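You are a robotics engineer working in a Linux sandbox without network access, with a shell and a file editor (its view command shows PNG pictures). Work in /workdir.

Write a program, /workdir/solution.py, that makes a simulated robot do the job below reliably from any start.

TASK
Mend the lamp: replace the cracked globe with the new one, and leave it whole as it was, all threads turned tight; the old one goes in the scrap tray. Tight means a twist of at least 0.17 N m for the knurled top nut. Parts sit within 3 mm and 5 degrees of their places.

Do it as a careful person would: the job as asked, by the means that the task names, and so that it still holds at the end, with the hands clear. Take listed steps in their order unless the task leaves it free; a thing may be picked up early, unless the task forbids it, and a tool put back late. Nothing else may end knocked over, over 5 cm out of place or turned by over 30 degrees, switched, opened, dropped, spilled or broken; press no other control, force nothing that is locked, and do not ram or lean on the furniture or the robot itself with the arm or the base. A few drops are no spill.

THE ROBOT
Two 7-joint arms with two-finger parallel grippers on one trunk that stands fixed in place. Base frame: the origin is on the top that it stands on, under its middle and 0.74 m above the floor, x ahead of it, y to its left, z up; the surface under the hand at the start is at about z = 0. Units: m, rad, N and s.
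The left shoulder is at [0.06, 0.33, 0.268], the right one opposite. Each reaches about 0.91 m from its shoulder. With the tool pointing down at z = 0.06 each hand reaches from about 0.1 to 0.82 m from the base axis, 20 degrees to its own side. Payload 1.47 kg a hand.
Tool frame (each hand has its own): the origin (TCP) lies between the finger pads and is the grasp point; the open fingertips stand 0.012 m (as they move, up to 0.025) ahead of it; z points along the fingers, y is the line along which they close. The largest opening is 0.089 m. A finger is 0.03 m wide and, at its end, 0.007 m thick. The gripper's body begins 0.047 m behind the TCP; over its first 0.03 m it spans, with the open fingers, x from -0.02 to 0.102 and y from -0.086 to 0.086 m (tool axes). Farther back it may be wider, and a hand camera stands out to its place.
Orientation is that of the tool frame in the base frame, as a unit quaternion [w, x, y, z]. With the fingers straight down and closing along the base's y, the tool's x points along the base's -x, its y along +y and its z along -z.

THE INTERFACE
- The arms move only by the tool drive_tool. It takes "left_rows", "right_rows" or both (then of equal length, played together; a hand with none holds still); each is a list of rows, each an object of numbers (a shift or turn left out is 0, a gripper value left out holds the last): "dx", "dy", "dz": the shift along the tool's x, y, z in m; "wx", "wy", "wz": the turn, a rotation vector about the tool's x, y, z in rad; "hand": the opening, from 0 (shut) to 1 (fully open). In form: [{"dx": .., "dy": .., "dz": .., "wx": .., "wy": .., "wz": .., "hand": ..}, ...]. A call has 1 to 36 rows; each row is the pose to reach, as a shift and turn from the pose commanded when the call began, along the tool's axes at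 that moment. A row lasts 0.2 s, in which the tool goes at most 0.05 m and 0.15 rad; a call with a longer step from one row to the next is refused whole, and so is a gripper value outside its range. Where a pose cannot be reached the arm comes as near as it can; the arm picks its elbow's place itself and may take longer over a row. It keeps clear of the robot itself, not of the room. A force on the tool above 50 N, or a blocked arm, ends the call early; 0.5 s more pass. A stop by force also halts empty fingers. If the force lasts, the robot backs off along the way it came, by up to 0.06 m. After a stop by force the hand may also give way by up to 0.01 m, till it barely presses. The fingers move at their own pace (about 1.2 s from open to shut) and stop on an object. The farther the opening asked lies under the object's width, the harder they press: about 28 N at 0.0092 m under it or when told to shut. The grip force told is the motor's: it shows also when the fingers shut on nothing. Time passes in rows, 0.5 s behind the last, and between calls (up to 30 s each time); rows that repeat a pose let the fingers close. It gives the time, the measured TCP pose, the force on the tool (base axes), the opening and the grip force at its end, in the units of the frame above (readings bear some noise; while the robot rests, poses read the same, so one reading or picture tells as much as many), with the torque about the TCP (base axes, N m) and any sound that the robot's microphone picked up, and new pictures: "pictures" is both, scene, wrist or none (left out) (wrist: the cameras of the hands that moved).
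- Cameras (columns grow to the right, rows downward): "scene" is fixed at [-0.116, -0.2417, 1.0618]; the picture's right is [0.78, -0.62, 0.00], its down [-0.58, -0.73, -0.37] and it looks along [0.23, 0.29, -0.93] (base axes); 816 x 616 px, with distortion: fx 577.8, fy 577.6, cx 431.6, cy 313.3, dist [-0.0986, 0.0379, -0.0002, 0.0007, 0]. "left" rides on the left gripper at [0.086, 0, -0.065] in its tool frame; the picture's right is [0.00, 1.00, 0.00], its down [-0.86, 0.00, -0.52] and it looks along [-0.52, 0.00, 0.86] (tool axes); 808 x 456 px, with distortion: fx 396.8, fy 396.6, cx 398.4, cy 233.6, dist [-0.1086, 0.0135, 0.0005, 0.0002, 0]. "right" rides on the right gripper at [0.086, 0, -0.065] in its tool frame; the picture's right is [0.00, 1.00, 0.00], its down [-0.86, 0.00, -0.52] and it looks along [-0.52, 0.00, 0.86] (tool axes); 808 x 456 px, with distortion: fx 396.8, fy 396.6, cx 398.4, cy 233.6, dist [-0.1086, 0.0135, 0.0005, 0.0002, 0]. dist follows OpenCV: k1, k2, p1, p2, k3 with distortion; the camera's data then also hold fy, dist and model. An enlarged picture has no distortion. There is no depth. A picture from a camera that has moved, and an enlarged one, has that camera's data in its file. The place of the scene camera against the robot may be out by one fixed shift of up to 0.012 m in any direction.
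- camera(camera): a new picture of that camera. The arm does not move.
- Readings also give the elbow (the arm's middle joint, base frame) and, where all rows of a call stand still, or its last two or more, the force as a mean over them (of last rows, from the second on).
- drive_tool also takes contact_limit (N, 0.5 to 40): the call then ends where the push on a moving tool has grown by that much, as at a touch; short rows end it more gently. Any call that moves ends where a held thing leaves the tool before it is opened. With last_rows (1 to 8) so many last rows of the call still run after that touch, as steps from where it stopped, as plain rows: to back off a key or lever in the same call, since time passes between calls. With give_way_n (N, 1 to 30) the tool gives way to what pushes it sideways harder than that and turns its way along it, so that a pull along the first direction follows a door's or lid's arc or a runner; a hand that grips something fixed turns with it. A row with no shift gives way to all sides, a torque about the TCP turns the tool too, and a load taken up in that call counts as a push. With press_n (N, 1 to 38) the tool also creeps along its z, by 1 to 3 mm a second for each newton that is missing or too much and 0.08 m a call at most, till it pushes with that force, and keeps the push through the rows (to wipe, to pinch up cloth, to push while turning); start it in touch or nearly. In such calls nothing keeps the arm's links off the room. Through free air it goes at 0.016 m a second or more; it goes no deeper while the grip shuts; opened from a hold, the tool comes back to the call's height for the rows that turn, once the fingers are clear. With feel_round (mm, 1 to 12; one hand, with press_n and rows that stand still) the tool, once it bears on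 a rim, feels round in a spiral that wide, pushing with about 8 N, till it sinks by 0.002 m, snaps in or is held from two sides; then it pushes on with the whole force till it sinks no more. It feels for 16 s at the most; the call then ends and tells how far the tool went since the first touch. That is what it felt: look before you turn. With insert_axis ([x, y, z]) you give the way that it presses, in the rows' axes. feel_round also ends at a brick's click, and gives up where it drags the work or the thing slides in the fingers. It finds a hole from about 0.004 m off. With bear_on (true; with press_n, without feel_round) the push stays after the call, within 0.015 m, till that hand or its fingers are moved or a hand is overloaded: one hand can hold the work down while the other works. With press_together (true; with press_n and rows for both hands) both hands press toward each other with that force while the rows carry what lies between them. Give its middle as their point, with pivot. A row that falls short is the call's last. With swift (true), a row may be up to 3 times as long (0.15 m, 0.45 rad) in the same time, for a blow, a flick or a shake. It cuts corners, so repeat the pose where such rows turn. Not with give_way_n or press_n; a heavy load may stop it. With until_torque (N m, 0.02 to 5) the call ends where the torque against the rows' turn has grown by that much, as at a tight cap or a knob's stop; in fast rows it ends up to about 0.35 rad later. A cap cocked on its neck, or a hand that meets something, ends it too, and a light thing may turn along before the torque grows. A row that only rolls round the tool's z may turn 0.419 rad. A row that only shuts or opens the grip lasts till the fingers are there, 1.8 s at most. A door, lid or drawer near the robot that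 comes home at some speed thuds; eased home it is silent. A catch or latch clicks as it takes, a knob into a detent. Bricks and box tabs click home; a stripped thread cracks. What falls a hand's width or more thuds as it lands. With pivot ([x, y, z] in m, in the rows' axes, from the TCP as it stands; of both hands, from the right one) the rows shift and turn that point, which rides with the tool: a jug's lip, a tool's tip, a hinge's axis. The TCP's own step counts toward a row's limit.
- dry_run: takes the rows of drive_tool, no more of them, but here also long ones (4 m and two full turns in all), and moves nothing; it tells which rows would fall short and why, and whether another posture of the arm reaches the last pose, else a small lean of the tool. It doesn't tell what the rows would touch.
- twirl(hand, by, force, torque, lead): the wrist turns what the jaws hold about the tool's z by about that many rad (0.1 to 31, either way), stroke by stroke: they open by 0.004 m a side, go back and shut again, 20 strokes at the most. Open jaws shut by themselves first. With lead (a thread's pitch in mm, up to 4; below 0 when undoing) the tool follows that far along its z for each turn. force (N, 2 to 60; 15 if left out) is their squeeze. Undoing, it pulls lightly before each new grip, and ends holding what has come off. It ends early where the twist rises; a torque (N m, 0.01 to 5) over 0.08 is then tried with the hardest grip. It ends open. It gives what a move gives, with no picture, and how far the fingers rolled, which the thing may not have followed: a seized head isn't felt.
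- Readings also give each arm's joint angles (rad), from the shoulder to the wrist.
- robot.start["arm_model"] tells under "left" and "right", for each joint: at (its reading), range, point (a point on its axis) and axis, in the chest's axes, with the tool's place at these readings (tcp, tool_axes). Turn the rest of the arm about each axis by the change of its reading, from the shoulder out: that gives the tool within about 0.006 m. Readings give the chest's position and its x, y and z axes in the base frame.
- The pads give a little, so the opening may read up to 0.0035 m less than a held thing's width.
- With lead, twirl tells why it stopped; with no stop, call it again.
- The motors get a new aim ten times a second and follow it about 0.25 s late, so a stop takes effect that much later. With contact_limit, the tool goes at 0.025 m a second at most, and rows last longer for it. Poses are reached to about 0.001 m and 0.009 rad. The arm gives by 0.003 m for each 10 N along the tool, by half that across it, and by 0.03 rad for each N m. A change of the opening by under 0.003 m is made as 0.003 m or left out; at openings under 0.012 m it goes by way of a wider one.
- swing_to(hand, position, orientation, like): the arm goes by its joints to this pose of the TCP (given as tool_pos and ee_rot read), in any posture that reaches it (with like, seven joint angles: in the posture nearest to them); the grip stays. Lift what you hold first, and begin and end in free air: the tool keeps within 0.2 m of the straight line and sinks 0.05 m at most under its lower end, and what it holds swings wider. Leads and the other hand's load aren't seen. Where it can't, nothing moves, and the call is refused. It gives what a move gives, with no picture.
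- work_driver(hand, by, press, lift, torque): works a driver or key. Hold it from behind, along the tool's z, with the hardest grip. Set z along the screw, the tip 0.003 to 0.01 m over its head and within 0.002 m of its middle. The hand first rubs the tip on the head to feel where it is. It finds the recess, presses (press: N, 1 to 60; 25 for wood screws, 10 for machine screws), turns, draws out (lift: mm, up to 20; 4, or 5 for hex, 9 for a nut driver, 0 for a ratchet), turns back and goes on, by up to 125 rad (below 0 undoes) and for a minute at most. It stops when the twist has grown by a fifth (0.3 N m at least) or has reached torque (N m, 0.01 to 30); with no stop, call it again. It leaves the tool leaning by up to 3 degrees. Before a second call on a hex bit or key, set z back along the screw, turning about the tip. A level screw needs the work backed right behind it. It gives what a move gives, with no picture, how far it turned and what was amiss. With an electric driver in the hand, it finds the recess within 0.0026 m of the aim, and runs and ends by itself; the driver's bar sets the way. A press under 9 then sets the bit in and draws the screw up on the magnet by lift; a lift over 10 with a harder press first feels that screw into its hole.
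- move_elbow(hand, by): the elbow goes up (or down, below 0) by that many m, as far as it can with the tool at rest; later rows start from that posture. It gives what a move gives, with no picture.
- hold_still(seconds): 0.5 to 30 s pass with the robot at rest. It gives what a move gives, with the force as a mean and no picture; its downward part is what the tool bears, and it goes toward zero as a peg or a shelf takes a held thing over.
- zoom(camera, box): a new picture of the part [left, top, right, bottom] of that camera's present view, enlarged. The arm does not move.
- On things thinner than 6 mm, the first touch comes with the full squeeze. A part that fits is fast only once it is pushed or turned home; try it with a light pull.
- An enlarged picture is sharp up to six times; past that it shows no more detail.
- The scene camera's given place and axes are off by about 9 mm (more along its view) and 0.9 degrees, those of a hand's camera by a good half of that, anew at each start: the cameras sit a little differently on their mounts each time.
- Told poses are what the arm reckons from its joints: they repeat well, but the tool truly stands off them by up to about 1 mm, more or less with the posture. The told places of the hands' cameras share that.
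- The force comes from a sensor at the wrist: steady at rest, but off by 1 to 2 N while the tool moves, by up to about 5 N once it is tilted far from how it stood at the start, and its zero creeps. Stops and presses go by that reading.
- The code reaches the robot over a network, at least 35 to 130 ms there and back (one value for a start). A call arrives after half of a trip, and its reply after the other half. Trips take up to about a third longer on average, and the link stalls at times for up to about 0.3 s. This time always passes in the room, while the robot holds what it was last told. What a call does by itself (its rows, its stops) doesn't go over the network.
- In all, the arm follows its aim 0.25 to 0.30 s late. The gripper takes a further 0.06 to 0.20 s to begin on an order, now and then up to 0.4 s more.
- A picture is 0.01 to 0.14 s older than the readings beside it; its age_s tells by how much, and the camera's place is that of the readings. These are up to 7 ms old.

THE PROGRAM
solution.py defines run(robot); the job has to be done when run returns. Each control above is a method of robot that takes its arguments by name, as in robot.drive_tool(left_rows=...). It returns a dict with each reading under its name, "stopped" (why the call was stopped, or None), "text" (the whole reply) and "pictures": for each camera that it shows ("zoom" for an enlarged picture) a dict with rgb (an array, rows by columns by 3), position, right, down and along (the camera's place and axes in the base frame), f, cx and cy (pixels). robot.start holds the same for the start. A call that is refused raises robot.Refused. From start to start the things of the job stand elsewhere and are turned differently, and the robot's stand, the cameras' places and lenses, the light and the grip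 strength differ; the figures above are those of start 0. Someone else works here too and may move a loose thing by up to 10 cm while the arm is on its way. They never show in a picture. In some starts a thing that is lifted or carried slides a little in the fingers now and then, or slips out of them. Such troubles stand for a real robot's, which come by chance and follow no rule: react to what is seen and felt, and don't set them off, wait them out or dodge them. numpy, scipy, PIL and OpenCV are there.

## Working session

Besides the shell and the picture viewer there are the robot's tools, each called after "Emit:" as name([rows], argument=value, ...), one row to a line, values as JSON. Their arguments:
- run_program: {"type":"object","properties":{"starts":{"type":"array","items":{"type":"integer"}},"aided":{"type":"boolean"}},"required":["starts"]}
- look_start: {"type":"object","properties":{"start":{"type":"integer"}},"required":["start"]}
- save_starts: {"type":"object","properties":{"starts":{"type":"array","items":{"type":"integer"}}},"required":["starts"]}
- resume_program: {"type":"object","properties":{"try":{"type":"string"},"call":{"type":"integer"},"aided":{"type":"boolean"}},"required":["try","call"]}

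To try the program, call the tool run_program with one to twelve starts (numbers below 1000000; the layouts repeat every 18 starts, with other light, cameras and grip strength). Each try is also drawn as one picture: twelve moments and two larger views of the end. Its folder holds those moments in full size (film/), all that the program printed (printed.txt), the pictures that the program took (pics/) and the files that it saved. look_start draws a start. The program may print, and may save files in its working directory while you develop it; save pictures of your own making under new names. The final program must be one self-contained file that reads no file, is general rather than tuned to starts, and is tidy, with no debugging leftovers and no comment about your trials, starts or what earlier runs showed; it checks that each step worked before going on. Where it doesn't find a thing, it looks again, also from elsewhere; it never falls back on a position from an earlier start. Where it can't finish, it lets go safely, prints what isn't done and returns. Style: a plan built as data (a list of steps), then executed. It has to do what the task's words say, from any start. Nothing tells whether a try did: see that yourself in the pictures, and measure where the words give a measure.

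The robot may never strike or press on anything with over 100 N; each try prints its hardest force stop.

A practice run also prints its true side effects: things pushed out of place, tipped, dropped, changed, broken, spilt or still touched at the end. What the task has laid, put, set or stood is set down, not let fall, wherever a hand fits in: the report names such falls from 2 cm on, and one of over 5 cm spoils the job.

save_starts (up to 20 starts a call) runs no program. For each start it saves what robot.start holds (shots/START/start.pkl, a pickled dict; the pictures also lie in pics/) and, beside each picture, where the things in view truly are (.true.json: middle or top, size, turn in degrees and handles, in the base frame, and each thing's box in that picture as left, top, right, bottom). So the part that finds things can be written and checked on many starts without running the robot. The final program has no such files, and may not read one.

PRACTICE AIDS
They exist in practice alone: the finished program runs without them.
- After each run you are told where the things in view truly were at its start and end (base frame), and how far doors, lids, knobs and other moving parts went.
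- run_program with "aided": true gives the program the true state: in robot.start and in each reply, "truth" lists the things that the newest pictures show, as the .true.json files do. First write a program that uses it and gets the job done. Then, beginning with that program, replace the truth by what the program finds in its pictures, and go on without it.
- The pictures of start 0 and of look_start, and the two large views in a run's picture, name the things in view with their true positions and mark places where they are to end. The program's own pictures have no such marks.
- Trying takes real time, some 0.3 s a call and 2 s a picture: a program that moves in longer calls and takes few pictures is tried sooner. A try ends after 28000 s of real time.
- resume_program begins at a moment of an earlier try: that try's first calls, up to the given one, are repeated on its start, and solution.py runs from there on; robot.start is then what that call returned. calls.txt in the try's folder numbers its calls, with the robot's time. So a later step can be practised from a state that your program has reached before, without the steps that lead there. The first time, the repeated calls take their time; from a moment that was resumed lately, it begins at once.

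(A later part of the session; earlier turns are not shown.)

```bash
cd /workdir; ls; ls src dev runs | head -120; wc -l src/*.py; cat build.sh
```

```text
__pycache__
build.sh
dev
final.py
pics
runs
shots
solution.py
src
start0
dev:
a.py
ba0.py
caps.py
col.py
cols.pkl
dbg.py
ed.py
ex1.py
ex2.py
ex3.py
ex4.py
ex5.py
ex6.py
ex7.py
ex8.py
exp1.py
hull.pkl
hull.py
hull2.py
hull3.py
hull_f.py
k1.py
k2.py
lib.py
log.sh
m.png
m2.png
mont.py
o1.txt
o2.txt
prof.py
rect.py
resume.txt
sheet0.png
sheet1.png
sheet2.png
sim.py
src_v1
summ.py
summ2.py
t1.py
t2.py
t3.py
t4.py
t5.py
t6.py
t7.py
t8.py
t9.py
vt.py
xl.py

runs:
002_start1
003_start2
004_start2
005_start2
006_start2
007_start2
008_start2
009_start2
010_start2
011_start2
013_start2
014_start2
015_start0
015_start2
016_start2
017_start2
018_start2
019_start2
020_start12
020_start3
021_start3
022_start0
022_start1
022_start12
022_start13
022_start2
022_start23
022_start3
022_start30
022_start31
022_start4
022_start5
022_start9

src:
a_head.py
b_shapes.py
c_vision.py
d_search.py
e_chain.py
f_room.py
g_route.py
h_arm.py
i_job.py
j_work.py
   46 src/a_head.py
  153 src/b_shapes.py
  165 src/c_vision.py
   68 src/d_search.py
   99 src/e_chain.py
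   52 src/f_room.py
  124 src/g_route.py
  141 src/h_arm.py
  207 src/i_job.py
  386 src/j_work.py
 1441 total
#!/bin/sh
cd /workdir
cat src/*.py > final.py
if [ "$1" = final ]; then cp final.py solution.py; else cat final.py dev/dbg.py > solution.py; fi
python3 -m py_compile solution.py && wc -l solution.py
```

```bash
cd /workdir; cat src/a_head.py src/b_shapes.py src/c_vision.py
```

```text
"""Mend the lamp: strip it, swap the cracked globe for the new one, and build it up again."""
import itertools
from collections import namedtuple

import cv2
import numpy as np
from scipy import ndimage
from scipy.sparse.csgraph import dijkstra
from scipy.spatial.transform import Rotation

UP = np.array([0.0, 0.0, 1.0])
DOWNWARD = np.diag([-1.0, 1.0, -1.0])
CIRCLE = np.array([(np.cos(a), np.sin(a)) for a in np.arange(20) * np.pi / 10])


class Trouble(Exception):
    """A step did not work out as it should."""


def unit(v):
    return v / np.linalg.norm(v, axis=-1, keepdims=True)


def turned(rotvec):
    return Rotation.from_rotvec(rotvec).as_matrix()


def roll_between(axes, other_axes):
    turn = axes.T @ other_axes
    return np.arctan2(turn[1, 0], turn[0, 0])


def ramp(x, low, high):
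    return np.clip((x - low) / (high - low), 0, 1)


def frame_of(axis):
    """Three axes as columns, the last along the given one."""
    first = unit(np.cross([0, 1, 0] if abs(axis[1]) < 0.9 else [1, 0, 0], axis))
    return np.column_stack([first, np.cross(axis, first), axis])


def fingertip(width):
    """How far the fingertips stand ahead of the TCP at this opening."""
    return np.sqrt(0.055 ** 2 - (width / 2 - 0.009) ** 2) - 0.030


# ---------------------------------------------------------------- shapes

WOOD, GREEN, BRASS, SLATE, GLASS, AMBER, BLUE, RED, STEEL = range(9)


class Solid:
    """A body of revolution. Its outline is (radius, height) in mm, anticlockwise; creases are corners that show."""

    def __init__(self, colour, outline, creases=()):
        self.colour = colour
        self.r, self.z = np.array(outline, float).T / 1000
        self.radius, self.height, self.bore = self.r.max(), self.z.max(), self.r.min()
        self.crease = np.isin(np.arange(len(outline)), creases)
        self.dr, self.dz = np.roll(self.r, -1) - self.r, np.roll(self.z, -1) - self.z
        section = np.zeros((int(self.height * 4000) + 5, int(self.radius * 4000) + 5), np.uint8)
        cv2.fillPoly(section, [np.round(np.c_[self.r, self.z] * 4000 + [0, 2]).astype(np.int32)], 1)
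        self.section = cv2.erode(section, np.ones((5, 5), np.uint8)).astype(bool)

    def holds(self, points):
        row = np.clip(points[..., 2] * 4000 + 2.5, 0, self.section.shape[0] - 1).astype(int)
        column = np.minimum(np.hypot(points[..., 0], points[..., 1]) * 4000 + 0.5, self.section.shape[1] - 1)
        return self.section[row, column.astype(int)]

    def edges(self, eye):
        """Points and tangents of the lines that an eye sees on it, all in its own frame."""
        reach, bearing = np.hypot(eye[0], eye[1]), np.arctan2(eye[1], eye[0])
        points, tangents = [], []
        for i in np.flatnonzero(self.r > 0.001):
            angle = np.linspace(0, 2 * np.pi, int(24 + 1200 * self.r[i]), endpoint=False)
            before, after = (self.dz[k] * (reach * np.cos(angle - bearing) - self.r[i])
                             > self.dr[k] * (eye[2] - self.z[i]) for k in (i - 1, i))
            angle = angle[(before | after) if self.crease[i] else (before != after)]
            points.append(np.c_[self.r[i] * np.cos(angle), self.r[i] * np.sin(angle), self.z[i] + 0 * angle])
            tangents.append(np.c_[-np.sin(angle), np.cos(angle), 0 * angle])
        for i in np.flatnonzero((self.dz > 0.001) & (self.r > 0.001)):
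            graze = (self.r[i] + self.dr[i] / self.dz[i] * (eye[2] - self.z[i])) / max(reach, 1e-6)
            count = int(1 + np.hypot(self.dr[i], self.dz[i]) / 0.004)
            for angle in bearing + np.array([1, -1]) * np.arccos(graze) if abs(graze) < 1 else ():
                flat = np.array([np.cos(angle), np.sin(angle), 0])
                side = self.dr[i] * flat + self.dz[i] * UP
                points.append(self.r[i] * flat + self.z[i] * UP + np.outer((np.arange(count) + 0.5) / count, side))
                tangents.append(np.tile(unit(side), (count, 1)))
        return np.vstack(points), np.vstack(tangents)


class Body:
    """Solids that move as one, each as (solid, height of its foot), with the place of the foot and the axis."""

    def __init__(self, solids, foot, axis=UP):
        self.solids, self.foot, self.axis = solids, np.array(foot, float), np.array(axis, float)
        self.radius = max(solid.radius for solid, _ in solids)
        self.height = max(solid.height + lift for solid, lift in solids)
        self.colour = solids[0][0].colour
        self.hollow = min(solid.bore for solid, _ in solids) > 0.01

    @property
    def middle(self):
        return self.foot + self.axis * self.height / 2

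    def moved(self, shift, turn=(0, 0, 0)):
        axis = turned(turn) @ self.axis if np.any(turn) else self.axis
        return Body(self.solids, self.middle + shift - axis * self.height / 2, axis)

    def hides(self, points, eye):
        """Which of the points it hides from the eye."""
        axes = frame_of(self.axis)
        start, way = (points - self.foot) @ axes, unit(eye - points) @ axes
        steps = np.cumsum(np.linspace(0.0005, 0.004, 120))
        path = start[:, None] + way[:, None] * steps[:, None]
        return np.any([solid.holds(path - lift * UP).any(1) for solid, lift in self.solids], 0)

    def edges(self, eye):
        """Points, tangents, outward directions and colours of its lines."""
        axes = frame_of(self.axis)
        found = []
        for solid, lift in self.solids:
            points, tangents = solid.edges((eye - self.foot) @ axes - lift * UP)
            outward = points - UP * solid.height / 2
            found.append(((points + lift * UP) @ axes.T + self.foot, tangents @ axes.T, outward @ axes.T,
                          np.full(len(points), solid.colour)))
        return [np.concatenate(column) for column in zip(*found)]

    def rings(self, radii, heights):
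        ring = CIRCLE @ frame_of(self.axis)[:, :2].T
        return self.foot + np.multiply.outer(radii, ring) + np.multiply.outer(heights, self.axis)[:, None]

    def drums(self):
        """Upright cylinders that hold it, as (x, y, radius, bottom, top)."""
        if self.axis[2] < 0.95:
            return [(*self.middle[:2], np.hypot(self.radius, self.height / 2), 0, self.middle[2] + self.radius)]
        return [(*self.foot[:2], solid.radius, self.foot[2] + lift, self.foot[2] + lift + solid.height)
                for solid, lift in self.solids]

    def mouths(self):
        return self.rings([self.solids[0][0].bore] * 2, [0, self.height])

    def patches(self):
        """Convex sets of points that draw it from the foot up, each with its colour."""
        for solid, lift in self.solids:
            rings = self.rings(solid.r, solid.z + lift)
            for i in np.flatnonzero(solid.dz > 0):
                yield solid.colour, rings[i:i + 2].reshape(-1, 3)


class Tray(Body):
    """The scrap tray, as a block turned by a yaw."""
    axis, radius, height, hollow, colour = UP, 0.107, 0.04, False, BLUE

    def __init__(self, foot, yaw):
        self.foot, self.yaw = np.array(foot, float), yaw

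    def moved(self, shift, turn=(0, 0, 0)):
        return Tray(self.foot + shift, self.yaw + turn[2])

    def drums(self):
        return [(*self.foot[:2], self.radius, 0, self.height)]

    def patches(self):
        corners = np.array(list(itertools.product((-0.084, 0.084), (-0.064, 0.064), (0, self.height))))
        yield BLUE, self.foot + corners @ turned(self.yaw * UP).T


TANK = Solid(GREEN, [(0, 0), (60, 0), (60, 32), (56.5, 45), (44, 55), (20, 63), (0, 63)])
GALLERY = Solid(BRASS, [(0, 0), (20, 0), (20, 26.5), (35, 26.5), (35, 39), (32, 39), (32, 31), (0, 31)], (4, 5))
ROD = Solid(STEEL, [(0, 0), (3, 0), (3, 127), (1.6, 130.5), (0, 130.5)])
GLOBE = [(26, 0), (29, 0), (29, 80), (26, 80)]
NEW_GLOBE, OLD_GLOBE = Solid(GLASS, GLOBE, (2, 3)), Solid(AMBER, GLOBE, (2, 3))
SHADE = Solid(GREEN, [(3.8, 0), (59, 0), (59, 1.2), (22, 27), (22, 43), (3.8, 43)], (4, 5))
COWL = Solid(SLATE, [(3.8, 0), (27, 0), (27, 8.9), (10, 14), (3.8, 14)], (2, 4))
NUT = Solid(BRASS, [(0, 0), (12.2, 0), (12.3, 11.7), (7.3, 19), (0, 19)], (2,))


# Heights of a part's foot on the lamp (seat), where it first meets the lamp on its way down (entry), how far over
# its seat it may seem to stand and yet be home (leeway), and the height of the TCP over its foot (grip);
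# the width that the jaws read on it, and the opening to go round it with.
Part = namedtuple('Part', 'solid seat entry leeway grip width opening')
PARTS = {
    'cracked globe': Part(OLD_GLOBE, 0.094, 0.103, 0.003, 0.088, 0.057, 0.089),
    'new globe': Part(NEW_GLOBE, 0.094, 0.103, 0.003, 0.088, 0.057, 0.089),
    'shade': Part(SHADE, 0.157, 0.185, 0.006, 0.0527, 0.0435, 0.068),
    'cowl': Part(COWL, 0.200, 0.2245, 0.006, 0.024, 0.0528, 0.074),
    'top nut': Part(NUT, 0.214, 0.2245, 0.0017, 0.0268, 0.024, 0.045),
}
ROD_TIP, THREAD_START, THREAD_PITCH, TRAY_FLOOR = 0.2245, 0.2202, 0.001, 0.004


def lamp_with(names, foot):
    return Body([(TANK, 0), (GALLERY, 0.063), (ROD, 0.094)] + [PARTS[name][:2] for name in names], foot)


def part_at(name, foot, axis=UP):
    return Body([(PARTS[name].solid, 0)], foot, axis)

# ---------------------------------------------------------------- pictures

def colour_maps(rgb):
    """For each colour of the job, how surely each pixel has it (0 to 1), judged against the bench's wood."""
    red, green, blue = np.log(cv2.GaussianBlur(rgb, (0, 0), 0.8) + 4).transpose(2, 0, 1)
    a, b = red - green, blue - green
    wood = np.array([0.125, -0.17, np.log(110)])
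    for spread in (0.09, 0.06, 0.06):
        near = (np.hypot(a - wood[0], b - wood[1]) < spread) & (green > np.log(55))
        if near.mean() > 0.02:
            wood = np.array([np.median(x[near]) for x in (a, b, green)])
    a, b, light = a - wood[0], b - wood[1], green - wood[2]
    cool, tint = 0.8 * b - 0.6 * a, 0.8 * a + 0.6 * b
    tint = cv2.GaussianBlur(tint.astype(np.float32), (0, 0), 0.8)
    grey = ramp(abs(tint + 0.01), 0.08, 0.04)
    maps = {
        WOOD: ramp(cool - 0.08 * light, 0.11, 0.07) * ramp(cool, -0.30, -0.20) * ramp(abs(tint), 0.06, 0.035),
        GREEN: ramp(tint, -0.10, -0.18) * ramp(cool, 0.10, 0.18),
        BRASS: ramp(tint, -0.03, -0.055) * ramp(abs(tint + 0.03 - 0.43 * cool), 0.10, 0.06) * ramp(cool, 0.05, 0.0),
        SLATE: grey * ramp(cool, 0.14, 0.20) * ramp(light, -1.9, -1.5) * ramp(light, 0.25, 0.05),
        GLASS: ramp(abs(tint + 0.2 * cool), 0.032, 0.016) * ramp(cool, 0.06, 0.11) * ramp(light, 0.06, 0.16),
        AMBER: ramp(cool, -0.04, -0.12) * ramp(light, -0.1, -0.3) * ramp(tint, 0.08, 0.04),
        BLUE: grey * ramp(cool, 0.22, 0.27) * ramp(cool, 0.46, 0.40),
        RED: ramp(tint, 0.12, 0.2),
        STEEL: grey * ramp(cool, 0.08, 0.14) * ramp(light, -0.2, 0.1),
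    }
    return {colour: share.astype(np.float32) for colour, share in maps.items()}


class View:
    """A picture freed of distortion, with the camera's place and a mask of where the room shows in it."""

    def __init__(self, picture, mount=None):
        rgb = np.asarray(picture['rgb'], np.float32)
        lens = np.array([[picture['f'], 0, picture['cx']], [0, picture.get('fy', picture['f']), picture['cy']],
                         [0, 0, 1.0]])
        self.size = (rgb.shape[1] + 60, rgb.shape[0] + 30)
        self.f, self.centre = picture['f'], np.array([picture['cx'] + 30, picture['cy'] + 15])
        plain = np.array([[self.f, 0, self.centre[0]], [0, self.f, self.centre[1]], [0, 0, 1.0]])
        dist = np.array(picture.get('dist', [0] * 5), float)
        source = cv2.initUndistortRectifyMap(lens, dist, None, plain, self.size, cv2.CV_32FC1)
        self.rgb = np.maximum(cv2.remap(rgb, *source, cv2.INTER_CUBIC), 0)
        inside = cv2.remap(np.ones(rgb.shape[:2], np.uint8), *source, cv2.INTER_NEAREST)
        self.clear, self.roomy = cv2.erode(inside, np.ones((5, 5), np.uint8)), np.ones_like(inside)
        self.colours = colour_maps(self.rgb)
        self.tones = np.sqrt(self.rgb + 4)
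        self.told_eye = np.array(picture['position'], float)
        told_axes = np.array([picture[key] for key in ('right', 'down', 'along')], float).T
        self.told_axes = Rotation.from_matrix(told_axes).as_matrix()
        self.remount(mount)

    def remount(self, mount):
        """Corrects the told place by a shift and a turn in the camera's axes, if these are known."""
        self.doubt, mount = (0.02, np.zeros(6)) if mount is None else (0.004, mount)
        self.eye = self.told_eye + self.told_axes @ mount[:3]
        self.axes = self.told_axes @ turned(mount[3:])

    def depth(self, points):
        return (points - self.eye) @ self.axes[:, 2]

    def pixels(self, points):
        local = (points - self.eye) @ self.axes
        return self.centre + self.f * local[..., :2] / np.maximum(local[..., 2:], 0.01)

    def place(self, pixels, height):
        """Where the rays through these pixels come to that height."""
        flat = (np.asarray(pixels, float) - self.centre) / self.f
        way = np.concatenate([flat, np.ones(flat.shape[:-1] + (1,))], -1) @ self.axes.T
        return self.eye + way * (height - self.eye[2]) / np.minimum(way[..., 2:], -1e-3)

    def sample(self, image, pixels):
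        flat = np.clip(pixels, -9, 3000).astype(np.float32).reshape(-1, pixels.shape[-2], 2)
        return cv2.remap(image, flat, None, cv2.INTER_LINEAR).reshape(pixels.shape[:-1] + image.shape[2:])

    def fill(self, image, points, value, corner=0, zoom=1):
        pixels = (np.clip(self.pixels(points), -9000, 9000) - corner) * zoom
        cv2.fillConvexPoly(image, cv2.convexHull(np.round(pixels * 8).astype(np.int32)), int(value), shift=3)

    def cover_balls(self, centres, radii, within=np.inf):
        """Marks where the robot shows; only what is nearer than within hides the things looked for."""
        for centre, radius, depth in zip(centres, radii, self.depth(centres)):
            if depth > radius:
                outline = centre + radius * CIRCLE @ frame_of(unit(centre - self.eye))[:, :2].T
                self.fill(self.clear if depth < within else self.roomy, outline, 0)

    def cover_body(self, body):
        for _, points in body.patches():
            self.fill(self.clear, body.middle + 1.1 * (points - body.middle), 0)

    def cover_fingers(self, tcp, axes, width, margin):
        tip, inner = fingertip(width) + margin, width / 2 - margin / 2
        finger = [(inner, tip), (inner + 0.009 + margin, tip), (inner + 0.015 + margin, tip - 0.016),
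                  (inner + 0.024 + margin, tip - 0.05), (inner, tip - 0.05)]
        lever = [(inner + 0.004, tip - 0.042), (inner + 0.026 + margin, tip - 0.034), (0.086, -0.05), (0.012, -0.05)]
        for side, corners in itertools.product((-1, 1), (finger, lever)):
            points = [(x * (0.015 + margin), side * y, z) for x in (-1, 1) for y, z in corners]
            self.fill(self.clear, tcp + np.array(points) @ axes.T, 0)


def edge_offsets(view, body, others, reach):
    """Follows the body's lines in the view: their points, normals in the picture, offsets there, and weights."""
    points, tangents, outward, colours = body.edges(view.eye)
    pixels = view.pixels(points)
    keep = view.sample(view.clear, pixels[None])[0] > 0
    for other in [body] + others:
        keep[keep] = ~other.hides(points[keep], view.eye)
    points, pixels, colours = points[keep], pixels[keep], colours[keep]
    if len(points) == 0:
        return points, pixels, np.zeros(0), np.zeros(0)
    along = unit(view.pixels(points + 1e-4 * tangents[keep]) - pixels + 1e-9)
    normal = along[:, ::-1] * [1, -1]
    normal *= np.sign(np.sum(normal * (view.pixels(points + 0.01 * outward[keep]) - pixels), 1, keepdims=True) + 1e-9)
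    step = max(0.5, reach / 12)
    run = np.arange(-20, 21) * step
    grid = pixels[:, None, None] + normal[:, None, None] * run[:, None, None] \
        + along[:, None, None] * np.array([-1.5, 0, 1.5])[:, None]
    if reach > 3:
        share = np.zeros(grid.shape[:2])
        for colour in set(colours):
            share[colours == colour] = view.sample(view.colours[colour], grid[colours == colour]).mean(2)
        strength = ndimage.correlate1d(share, np.r_[np.ones(6), 0, -np.ones(6)] / 6, axis=1)
    else:
        tones = view.sample(view.tones, grid).mean(2)
        slope = ndimage.gaussian_filter1d(tones, 1.5, axis=1, order=1) / step
        hue = slope - slope.mean(2, keepdims=True)
        strength = np.sqrt(np.sum(slope ** 2 + 8 * hue ** 2, 2)) / 1.5
    usable = ndimage.minimum_filter1d(view.sample(view.clear, grid).min(2), 5, axis=1)
    best = 1 + np.argmax((strength * usable * np.exp(-0.5 * (run / reach) ** 2))[:, 1:-1], 1)
    low, top, high = (strength[np.arange(len(best)), best + k] for k in (-1, 0, 1))
    offset = run[best] + step * np.clip((high - low) / (2 * np.maximum(2 * top - low - high, 1e-6)), -1, 1)
    return points, normal, offset, ramp(top, 0.15, 0.6) * usable[np.arange(len(best)), best]


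def fit(views, body, slack, others=(), reaches=(8, 5, 2.5, 2, 1.5), mount=None, axes=np.eye(3)):
    """Fits a body's lines to the views; slack says how far it may shift along and turn about the axes.
    With a mount, that is fitted too. Returns the body, the mount and the share of its lines that were found."""
    prior = np.r_[np.maximum(slack, 1e-6), np.array([0.007] * 3 + [0.008] * 3) * (1e-5 if mount is None else 1),
                  np.full(3 * len(views), 0.0004 if len(views) > 1 else 1e-6)]
    state = np.zeros(len(prior))
    if mount is not None:
        state[6:12] = mount
    for reach in reaches:
        rows, offsets, weights = [], [], []
        for k, view in enumerate(views):
            if mount is not None:
                view.remount(state[6:12])
            posed = body.moved(axes @ (state[:3] + state[12 + 3 * k:15 + 3 * k]), axes @ state[3:6])
            points, normal, offset, weight = edge_offsets(view, posed, list(others), reach)
            local = (points - view.eye) @ view.axes
            pull = view.f / local[:, 2:] * np.c_[normal, -np.sum(normal * local[:, :2], 1) / local[:, 2]]
            row = np.zeros((len(points), len(prior)))
            row[:, :3] = row[:, 12 + 3 * k:15 + 3 * k] = pull @ view.axes.T @ axes
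            row[:, 3:6] = np.cross((points - posed.middle) @ axes, row[:, :3])
            row[:, 6:9], row[:, 9:12] = -pull, np.cross(pull, local)
            rows.append(row), offsets.append(offset), weights.append(weight)
        rows, offsets, weights = (np.concatenate(x) for x in (rows, offsets, weights))
        change = np.zeros(len(prior))
        for scale in np.array([1.0, 0.6, 0.4, 0.3, 0.3]) * reach:
            trust = weights / (1 + ((offsets - rows @ change) / scale) ** 2) ** 2 / (1.5 + scale) ** 2
            change = np.linalg.solve(rows.T * trust @ rows + np.diag(prior ** -2.0),
                                     rows.T * trust @ offsets - state / prior ** 2)
        state += change
    found = np.sum((weights > 0.3) & (abs(offsets - rows @ change) < 1.0)) / max(len(offsets), 25)
    return body.moved(axes @ state[:3], axes @ state[3:6]), state[6:12], found
```

```bash
cd /workdir; cat src/d_search.py src/e_chain.py src/f_room.py
```

```text
def likeness(view, body, shifts):
    """How well the body, shifted by each of these, matches the view's colours, and how much of it would show."""
    depth, middle, pixels = view.depth(body.middle), view.pixels(body.middle), view.pixels(body.middle + shifts)
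    if depth < body.height / 2 + 0.03:
        return np.zeros((2, len(shifts)))
    span = view.f * body.radius / depth
    left, top, right, bottom = np.clip(np.r_[pixels.min(0) - span, pixels.max(0) + span], 0, 2000).astype(int)
    if view.colours[body.colour][top:bottom, left:right].sum() < 0.25 * span ** 2:
        return np.zeros(len(shifts)), view.sample(view.clear, pixels[None])[0]
    places, patches = pixels - middle, list(body.patches())
    pixels = np.clip(view.pixels(np.vstack([points for _, points in patches])), -500, 1400)
    low, high = pixels.min(0), pixels.max(0) + 1
    zoom = min(1.0, 36 / min(high - low))
    corner, pad = low - 7 / zoom, np.ceil(abs(places).max(0) * zoom).astype(int) + 1
    size = np.ceil((high - low) * zoom).astype(int) + 15
    drawing = np.full(size[::-1], -1, np.int16)
    for colour, points in patches:
        view.fill(drawing, points, colour, corner, zoom)
    if body.hollow:
        ends = np.zeros((2,) + drawing.shape, np.uint8)
        for end, ring in zip(ends, body.mouths()):
            view.fill(end, ring, 1, corner, zoom)
        drawing[ends.all(0)] = -1
    window = np.array([[zoom, 0, pad[0] - corner[0] * zoom], [0, zoom, pad[1] - corner[1] * zoom]])

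    def cut(image):
        return cv2.warpAffine(image, window, tuple(size + 2 * pad))

    def total(image, mask):
        return view.sample(cv2.matchTemplate(image, mask.astype(np.float32), cv2.TM_CCORR), (places * zoom + pad)[None])[0]

    clear, score, weight, shown = cut(view.clear).astype(np.float32), 0, 1e-6, 0
    for colour in set(np.unique(drawing)) - {-1}:
        within = (drawing == colour).astype(np.uint8)
        band = cv2.dilate(within, cv2.getStructuringElement(cv2.MORPH_ELLIPSE, (11, 11))) - within
        has, area = cut(view.colours[colour]) * clear, np.maximum(total(clear, within), 0)
        contrast = total(has, within) / (area + 1) - total(has, band) / (total(clear, band) + 1)
        score, weight, shown = score + contrast * np.sqrt(area), weight + np.sqrt(area), shown + area
    return score / weight, shown / np.sum(drawing >= 0)


def search(views, bodies, reach):
    """Slides each body over the bench, as far as reach; returns the best matches as (score, body), best first."""
    step = 0.003 if reach < 0.2 else 0.006
    count = int(np.ceil(reach / 0.06 - 0.5)) * 2 + 1
    cells = int(0.06 / step)
    run = (np.arange(cells) - (cells - 1) / 2) * step
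    shifts = np.array([(x, y, 0) for x in run for y in run])
    found = []
    for body in bodies:
        total, weight = np.zeros((2, count * cells, count * cells))
        for view in views:
            score, shown = np.zeros((2,) + total.shape)
            for i, j in itertools.product(range(count), repeat=2):
                tile = np.s_[i * cells:(i + 1) * cells, j * cells:(j + 1) * cells]
                there = body.moved(np.array([i - count // 2, j - count // 2, 0]) * 0.06)
                score[tile], shown[tile] = (x.reshape(cells, cells) for x in likeness(view, there, shifts))
            score *= shown
            if len(views) > 1:
                score = 0.1 * score + 0.9 * ndimage.maximum_filter(score, 1 + 2 * int(view.doubt / step))
            total, weight = total + score, weight + shown
        score = total / (0.8 * weight + 0.2 * np.maximum(weight, 1.5))
        peaks = np.argwhere((score == ndimage.maximum_filter(score, int(0.05 / step))) & (score > 0.1))
        found += [(score[i, j], body.moved(np.r_[(np.array([i, j]) - (len(score) - 1) / 2) * step, 0]))
                  for i, j in peaks]
    return sorted(found, key=lambda match: -match[0])


# ---------------------------------------------------------------- the arm's build

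def balls(a, b, radius):
    """Balls (x, y, z, radius) that fill a capsule."""
    count = int(np.ceil(np.linalg.norm(np.subtract(b, a)) / max(0.9 * radius, 0.012))) + 1
    return np.c_[np.linspace(a, b, count), np.full(count, radius)]


# Capsules of the right arm with all joints at zero, from its base: (link, end, end, radius). The left is its mirror.
LINKS = [(0, (0, 0, .03), (0, 0, .16), .057), (1, (0, 0, .21), (0, 0, .268), .052),
         (2, (0, .078, .268), (0, .078, .38), .05), (2, (0, .03, .385), (0, 0, .45), .05),
         (3, (.015, 0, .5), (.052, 0, .56), .048), (4, (.052, -.058, .56), (-.025, -.058, .645), .045),
         (4, (-.025, 0, .65), (-.025, 0, .77), .043), (5, (-.025, -.03, .8), (-.025, -.06, .84), .035),
         (5, (-.025, -.055, .87), (-.025, -.055, .905), .038), (6, (-.025, 0, .903), (-.06, 0, .903), .044),
         (6, (-.101, 0, .89), (-.101, 0, .99), .043)]
# The gripper's body, knuckles, side box and camera, in the tool frame.
GRIPPER = np.vstack([balls((0, -.022, -.115), (0, .022, -.115), .036), balls((0, -.028, -.08), (0, .028, -.08), .03),
                     balls((0, -.066, -.06), (0, .066, -.06), .021), balls((-.04, 0, -.12), (-.04, 0, -.095), .023),
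                     balls((.055, 0, -.087), (.088, 0, -.072), .019)])
MAST = np.vstack([balls((0, 0, .02), (0, 0, .06), .047), balls((.04, 0, .1), (-.08, 0, .1), .032),
                  balls((0, 0, .13), (-.115, 0, .55), .024), balls((-.12, 0, .58), (-.16, 0, .78), .035),
                  balls((-.14, -.03, .85), (-.14, .03, .85), .06)])


def finger_balls(width):
    tip = fingertip(width)
    return np.array([(x, side * (width / 2 + out), tip - back, radius) for side in (-1, 1) for x in (-0.008, 0.008)
                     for out, back, radius in ((0.004, 0.008, 0.008), (0.007, 0.024, 0.01), (0.012, 0.043, 0.014))])


def body_balls(body):
    """Balls that about fill a small body."""
    radius = min(0.45 * body.radius, body.height / 2)
    heights = np.linspace(radius, body.height - radius, 3)
    centres = body.rings([body.radius - 0.8 * radius] * 3, heights)[:, ::3].reshape(-1, 3)
    return np.c_[centres, np.full(len(centres), radius)]


class Chain:
    """One arm's kinematics, for many postures at a time."""

    def __init__(self, start, side):
        model = start['arm_model'][side]
        chest, origin = np.array(start['chest axes'], float).T, np.array(start['chest position'], float)
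        self.at, self.limits = np.array(model['at'], float), np.array(model['range'], float).T
        self.points, self.axes = np.array(model['point']) @ chest.T + origin, unit(np.array(model['axis']) @ chest.T)
        self.tcp, self.tool = chest @ model['tcp'] + origin, chest @ np.array(model['tool_axes']).T
        self.base, self.sense = self.points[0] * [1, 1, 0], np.sign(self.axes[0, 2])
        self.skews = np.cross(np.eye(3), self.axes[:, None])
        turns, shifts = self.frames(np.zeros((1, 7)))
        parts = [(link, balls(a, b, radius)) for link, a, b, radius in LINKS]
        self.link = np.concatenate([[link] * len(part) for link, part in parts])
        self.balls = np.vstack([part for _, part in parts])
        placed = self.balls[:, :3] * [1, self.sense, 1] + self.base - shifts[0, self.link]
        self.balls[:, :3] = np.einsum('bji,bj->bi', turns[0, self.link], placed)

    def frames(self, q):
        """Turn and shift of each link from where it stood in the model."""
        angle = (q - self.at)[..., None, None]
        own = np.eye(3) + np.sin(angle) * self.skews + (1 - np.cos(angle)) * (self.skews @ self.skews)
        turns, shifts = [np.tile(np.eye(3), (len(q), 1, 1))], [np.zeros((len(q), 3))]
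        for i, point in enumerate(self.points):
            turns.append(turns[-1] @ own[:, i])
            shifts.append(shifts[-1] + (turns[-2] - turns[-1]) @ point)
        return np.stack(turns, 1), np.stack(shifts, 1)

    def pose(self, q):
        turns, shifts = self.frames(q)
        return turns[:, 7] @ self.tcp + shifts[:, 7], turns[:, 7] @ self.tool

    def bulk(self, q, extra):
        """Centres and radii of the balls of the arm, the gripper and the extra ones (tool frame), and their links."""
        turns, shifts = self.frames(q)
        hand = np.vstack([GRIPPER, extra])
        points = np.vstack([self.balls[:, :3], self.tcp + hand[:, :3] @ self.tool.T])
        link = np.r_[self.link, [7] * len(hand)]
        return np.einsum('nbij,bj->nbi', turns[:, link], points) + shifts[:, link], np.r_[self.balls[:, 3], hand[:, 3]], link

    def motion(self, q):
        """The tool's place and axes, and how each joint shifts and turns it (turns weighed by 0.3 m)."""
        turns, shifts = self.frames(q)
        tcp, tool = turns[:, 7] @ self.tcp + shifts[:, 7], turns[:, 7] @ self.tool
        spins = np.einsum('njab,jb->nja', turns[:, :7], self.axes)
        levers = tcp[:, None] - np.einsum('njab,jb->nja', turns[:, :7], self.points) - shifts[:, :7]
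        return tcp, tool, np.concatenate([np.cross(spins, levers), 0.3 * spins], 2)

    def solve(self, q, position, axes, rounds=5, any_roll=False):
        """Moves the postures to a tool pose by the least joint motion; returns them and which have got there."""
        for _ in range(rounds + 1):
            tcp, tool, rates = self.motion(q)
            if any_roll:
                twist = np.cross(tool[..., 2], axes[..., 2])
            else:
                twist = Rotation.from_matrix(axes @ tool.transpose(0, 2, 1)).as_rotvec()
            miss = np.c_[position - tcp, 0.3 * twist]
            step = (rates @ np.linalg.solve(rates.transpose(0, 2, 1) @ rates + 1e-4 * np.eye(6), miss[..., None]))[..., 0]
            q = np.clip(q + step / np.maximum(1, abs(step).max(1, keepdims=True) / 0.5), *self.limits)
        return q, (np.linalg.norm(miss, axis=1) < 5e-4) & (np.sum(tool[..., 2] * axes[..., 2], -1) > 0.9)

# ---------------------------------------------------------------- the room

CELL = 0.015
GRID = np.stack(np.meshgrid(*(np.arange(low, high, CELL) for low, high in ((-0.7, 1.1), (-1.2, 1.2), (0, 0.31))),
                            indexing='ij'), -1)


def field_at(field, points):
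    index = np.moveaxis(points[..., :field.ndim] - GRID[0, 0, 0, :field.ndim], -1, 0) / CELL
    return ndimage.map_coordinates(field, index, order=1, mode='nearest')


def hull_of(points):
    """The cells of the ground that lie in the convex hull of the points."""
    index = np.round((points[:, 1::-1] - GRID[0, 0, 0, 1::-1]) / CELL).astype(np.int32)
    return cv2.fillConvexPoly(np.zeros(GRID.shape[:2], np.uint8), cv2.convexHull(index), 1) > 0


class Room:
    """What the pictures tell of the space over the bench: a ray that ends on wood has met nothing on its way.
    Walls are of wood too, so the ground is trusted only near the things, the places and the robot's points."""

    def __init__(self, views, things, places, robot):
        free, barred = np.zeros((2,) + GRID.shape[:3], bool)
        for view in views:
            wood, clear = (view.colours[WOOD] > 0.5).astype(np.uint8), view.clear * view.roomy
            wood = cv2.morphologyEx(wood, cv2.MORPH_CLOSE, np.ones((7, 7), np.uint8)) * clear
            unknown = np.ones_like(wood)
            for thing in things:
                for _, points in thing.patches():
                    view.fill(unknown, points, 0)
            pixels, depth = view.pixels(GRID), view.depth(GRID)
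            doubt = np.where(depth > 0.05, view.doubt * view.f / np.maximum(depth, 0.05), np.inf)
            inward = [view.sample(cv2.distanceTransform(mask, cv2.DIST_L2, 3), pixels)
                      for mask in (wood, clear - wood, unknown)]
            free |= inward[0] > 0.4 * doubt
            barred |= (inward[1] > 2) & (inward[2] > 1.5 * doubt)
        trusted = np.vstack([places] + [thing.foot for thing in things])
        beyond = [ndimage.distance_transform_edt(~hull_of(x)) * CELL for x in (trusted, np.vstack([trusted, robot]))]
        self.trust = np.maximum(0.16 - beyond[0], 0.08 - beyond[1])
        self.bare = ndimage.distance_transform_edt(free[..., 0]) * CELL - CELL / 2
        bench = hull_of(np.vstack([GRID[self.bare > 0.04][:, 0], trusted]))
        clutter = barred & ~free
        clutter &= ndimage.binary_opening(clutter[..., 0] & bench, np.ones((3, 3)))[..., None]
        clutter[0, 0, 0] = True
        self.clutter = (ndimage.distance_transform_edt(~clutter) - ndimage.distance_transform_edt(clutter)) * CELL

    def gaps(self, points):
        """How far these points are from the clutter, and from the end of the trusted ground."""
        clutter = field_at(self.clutter, points) + np.maximum(points[..., 2] - GRID[0, 0, -1, 2], 0)
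        return clutter, field_at(self.trust, points)
```

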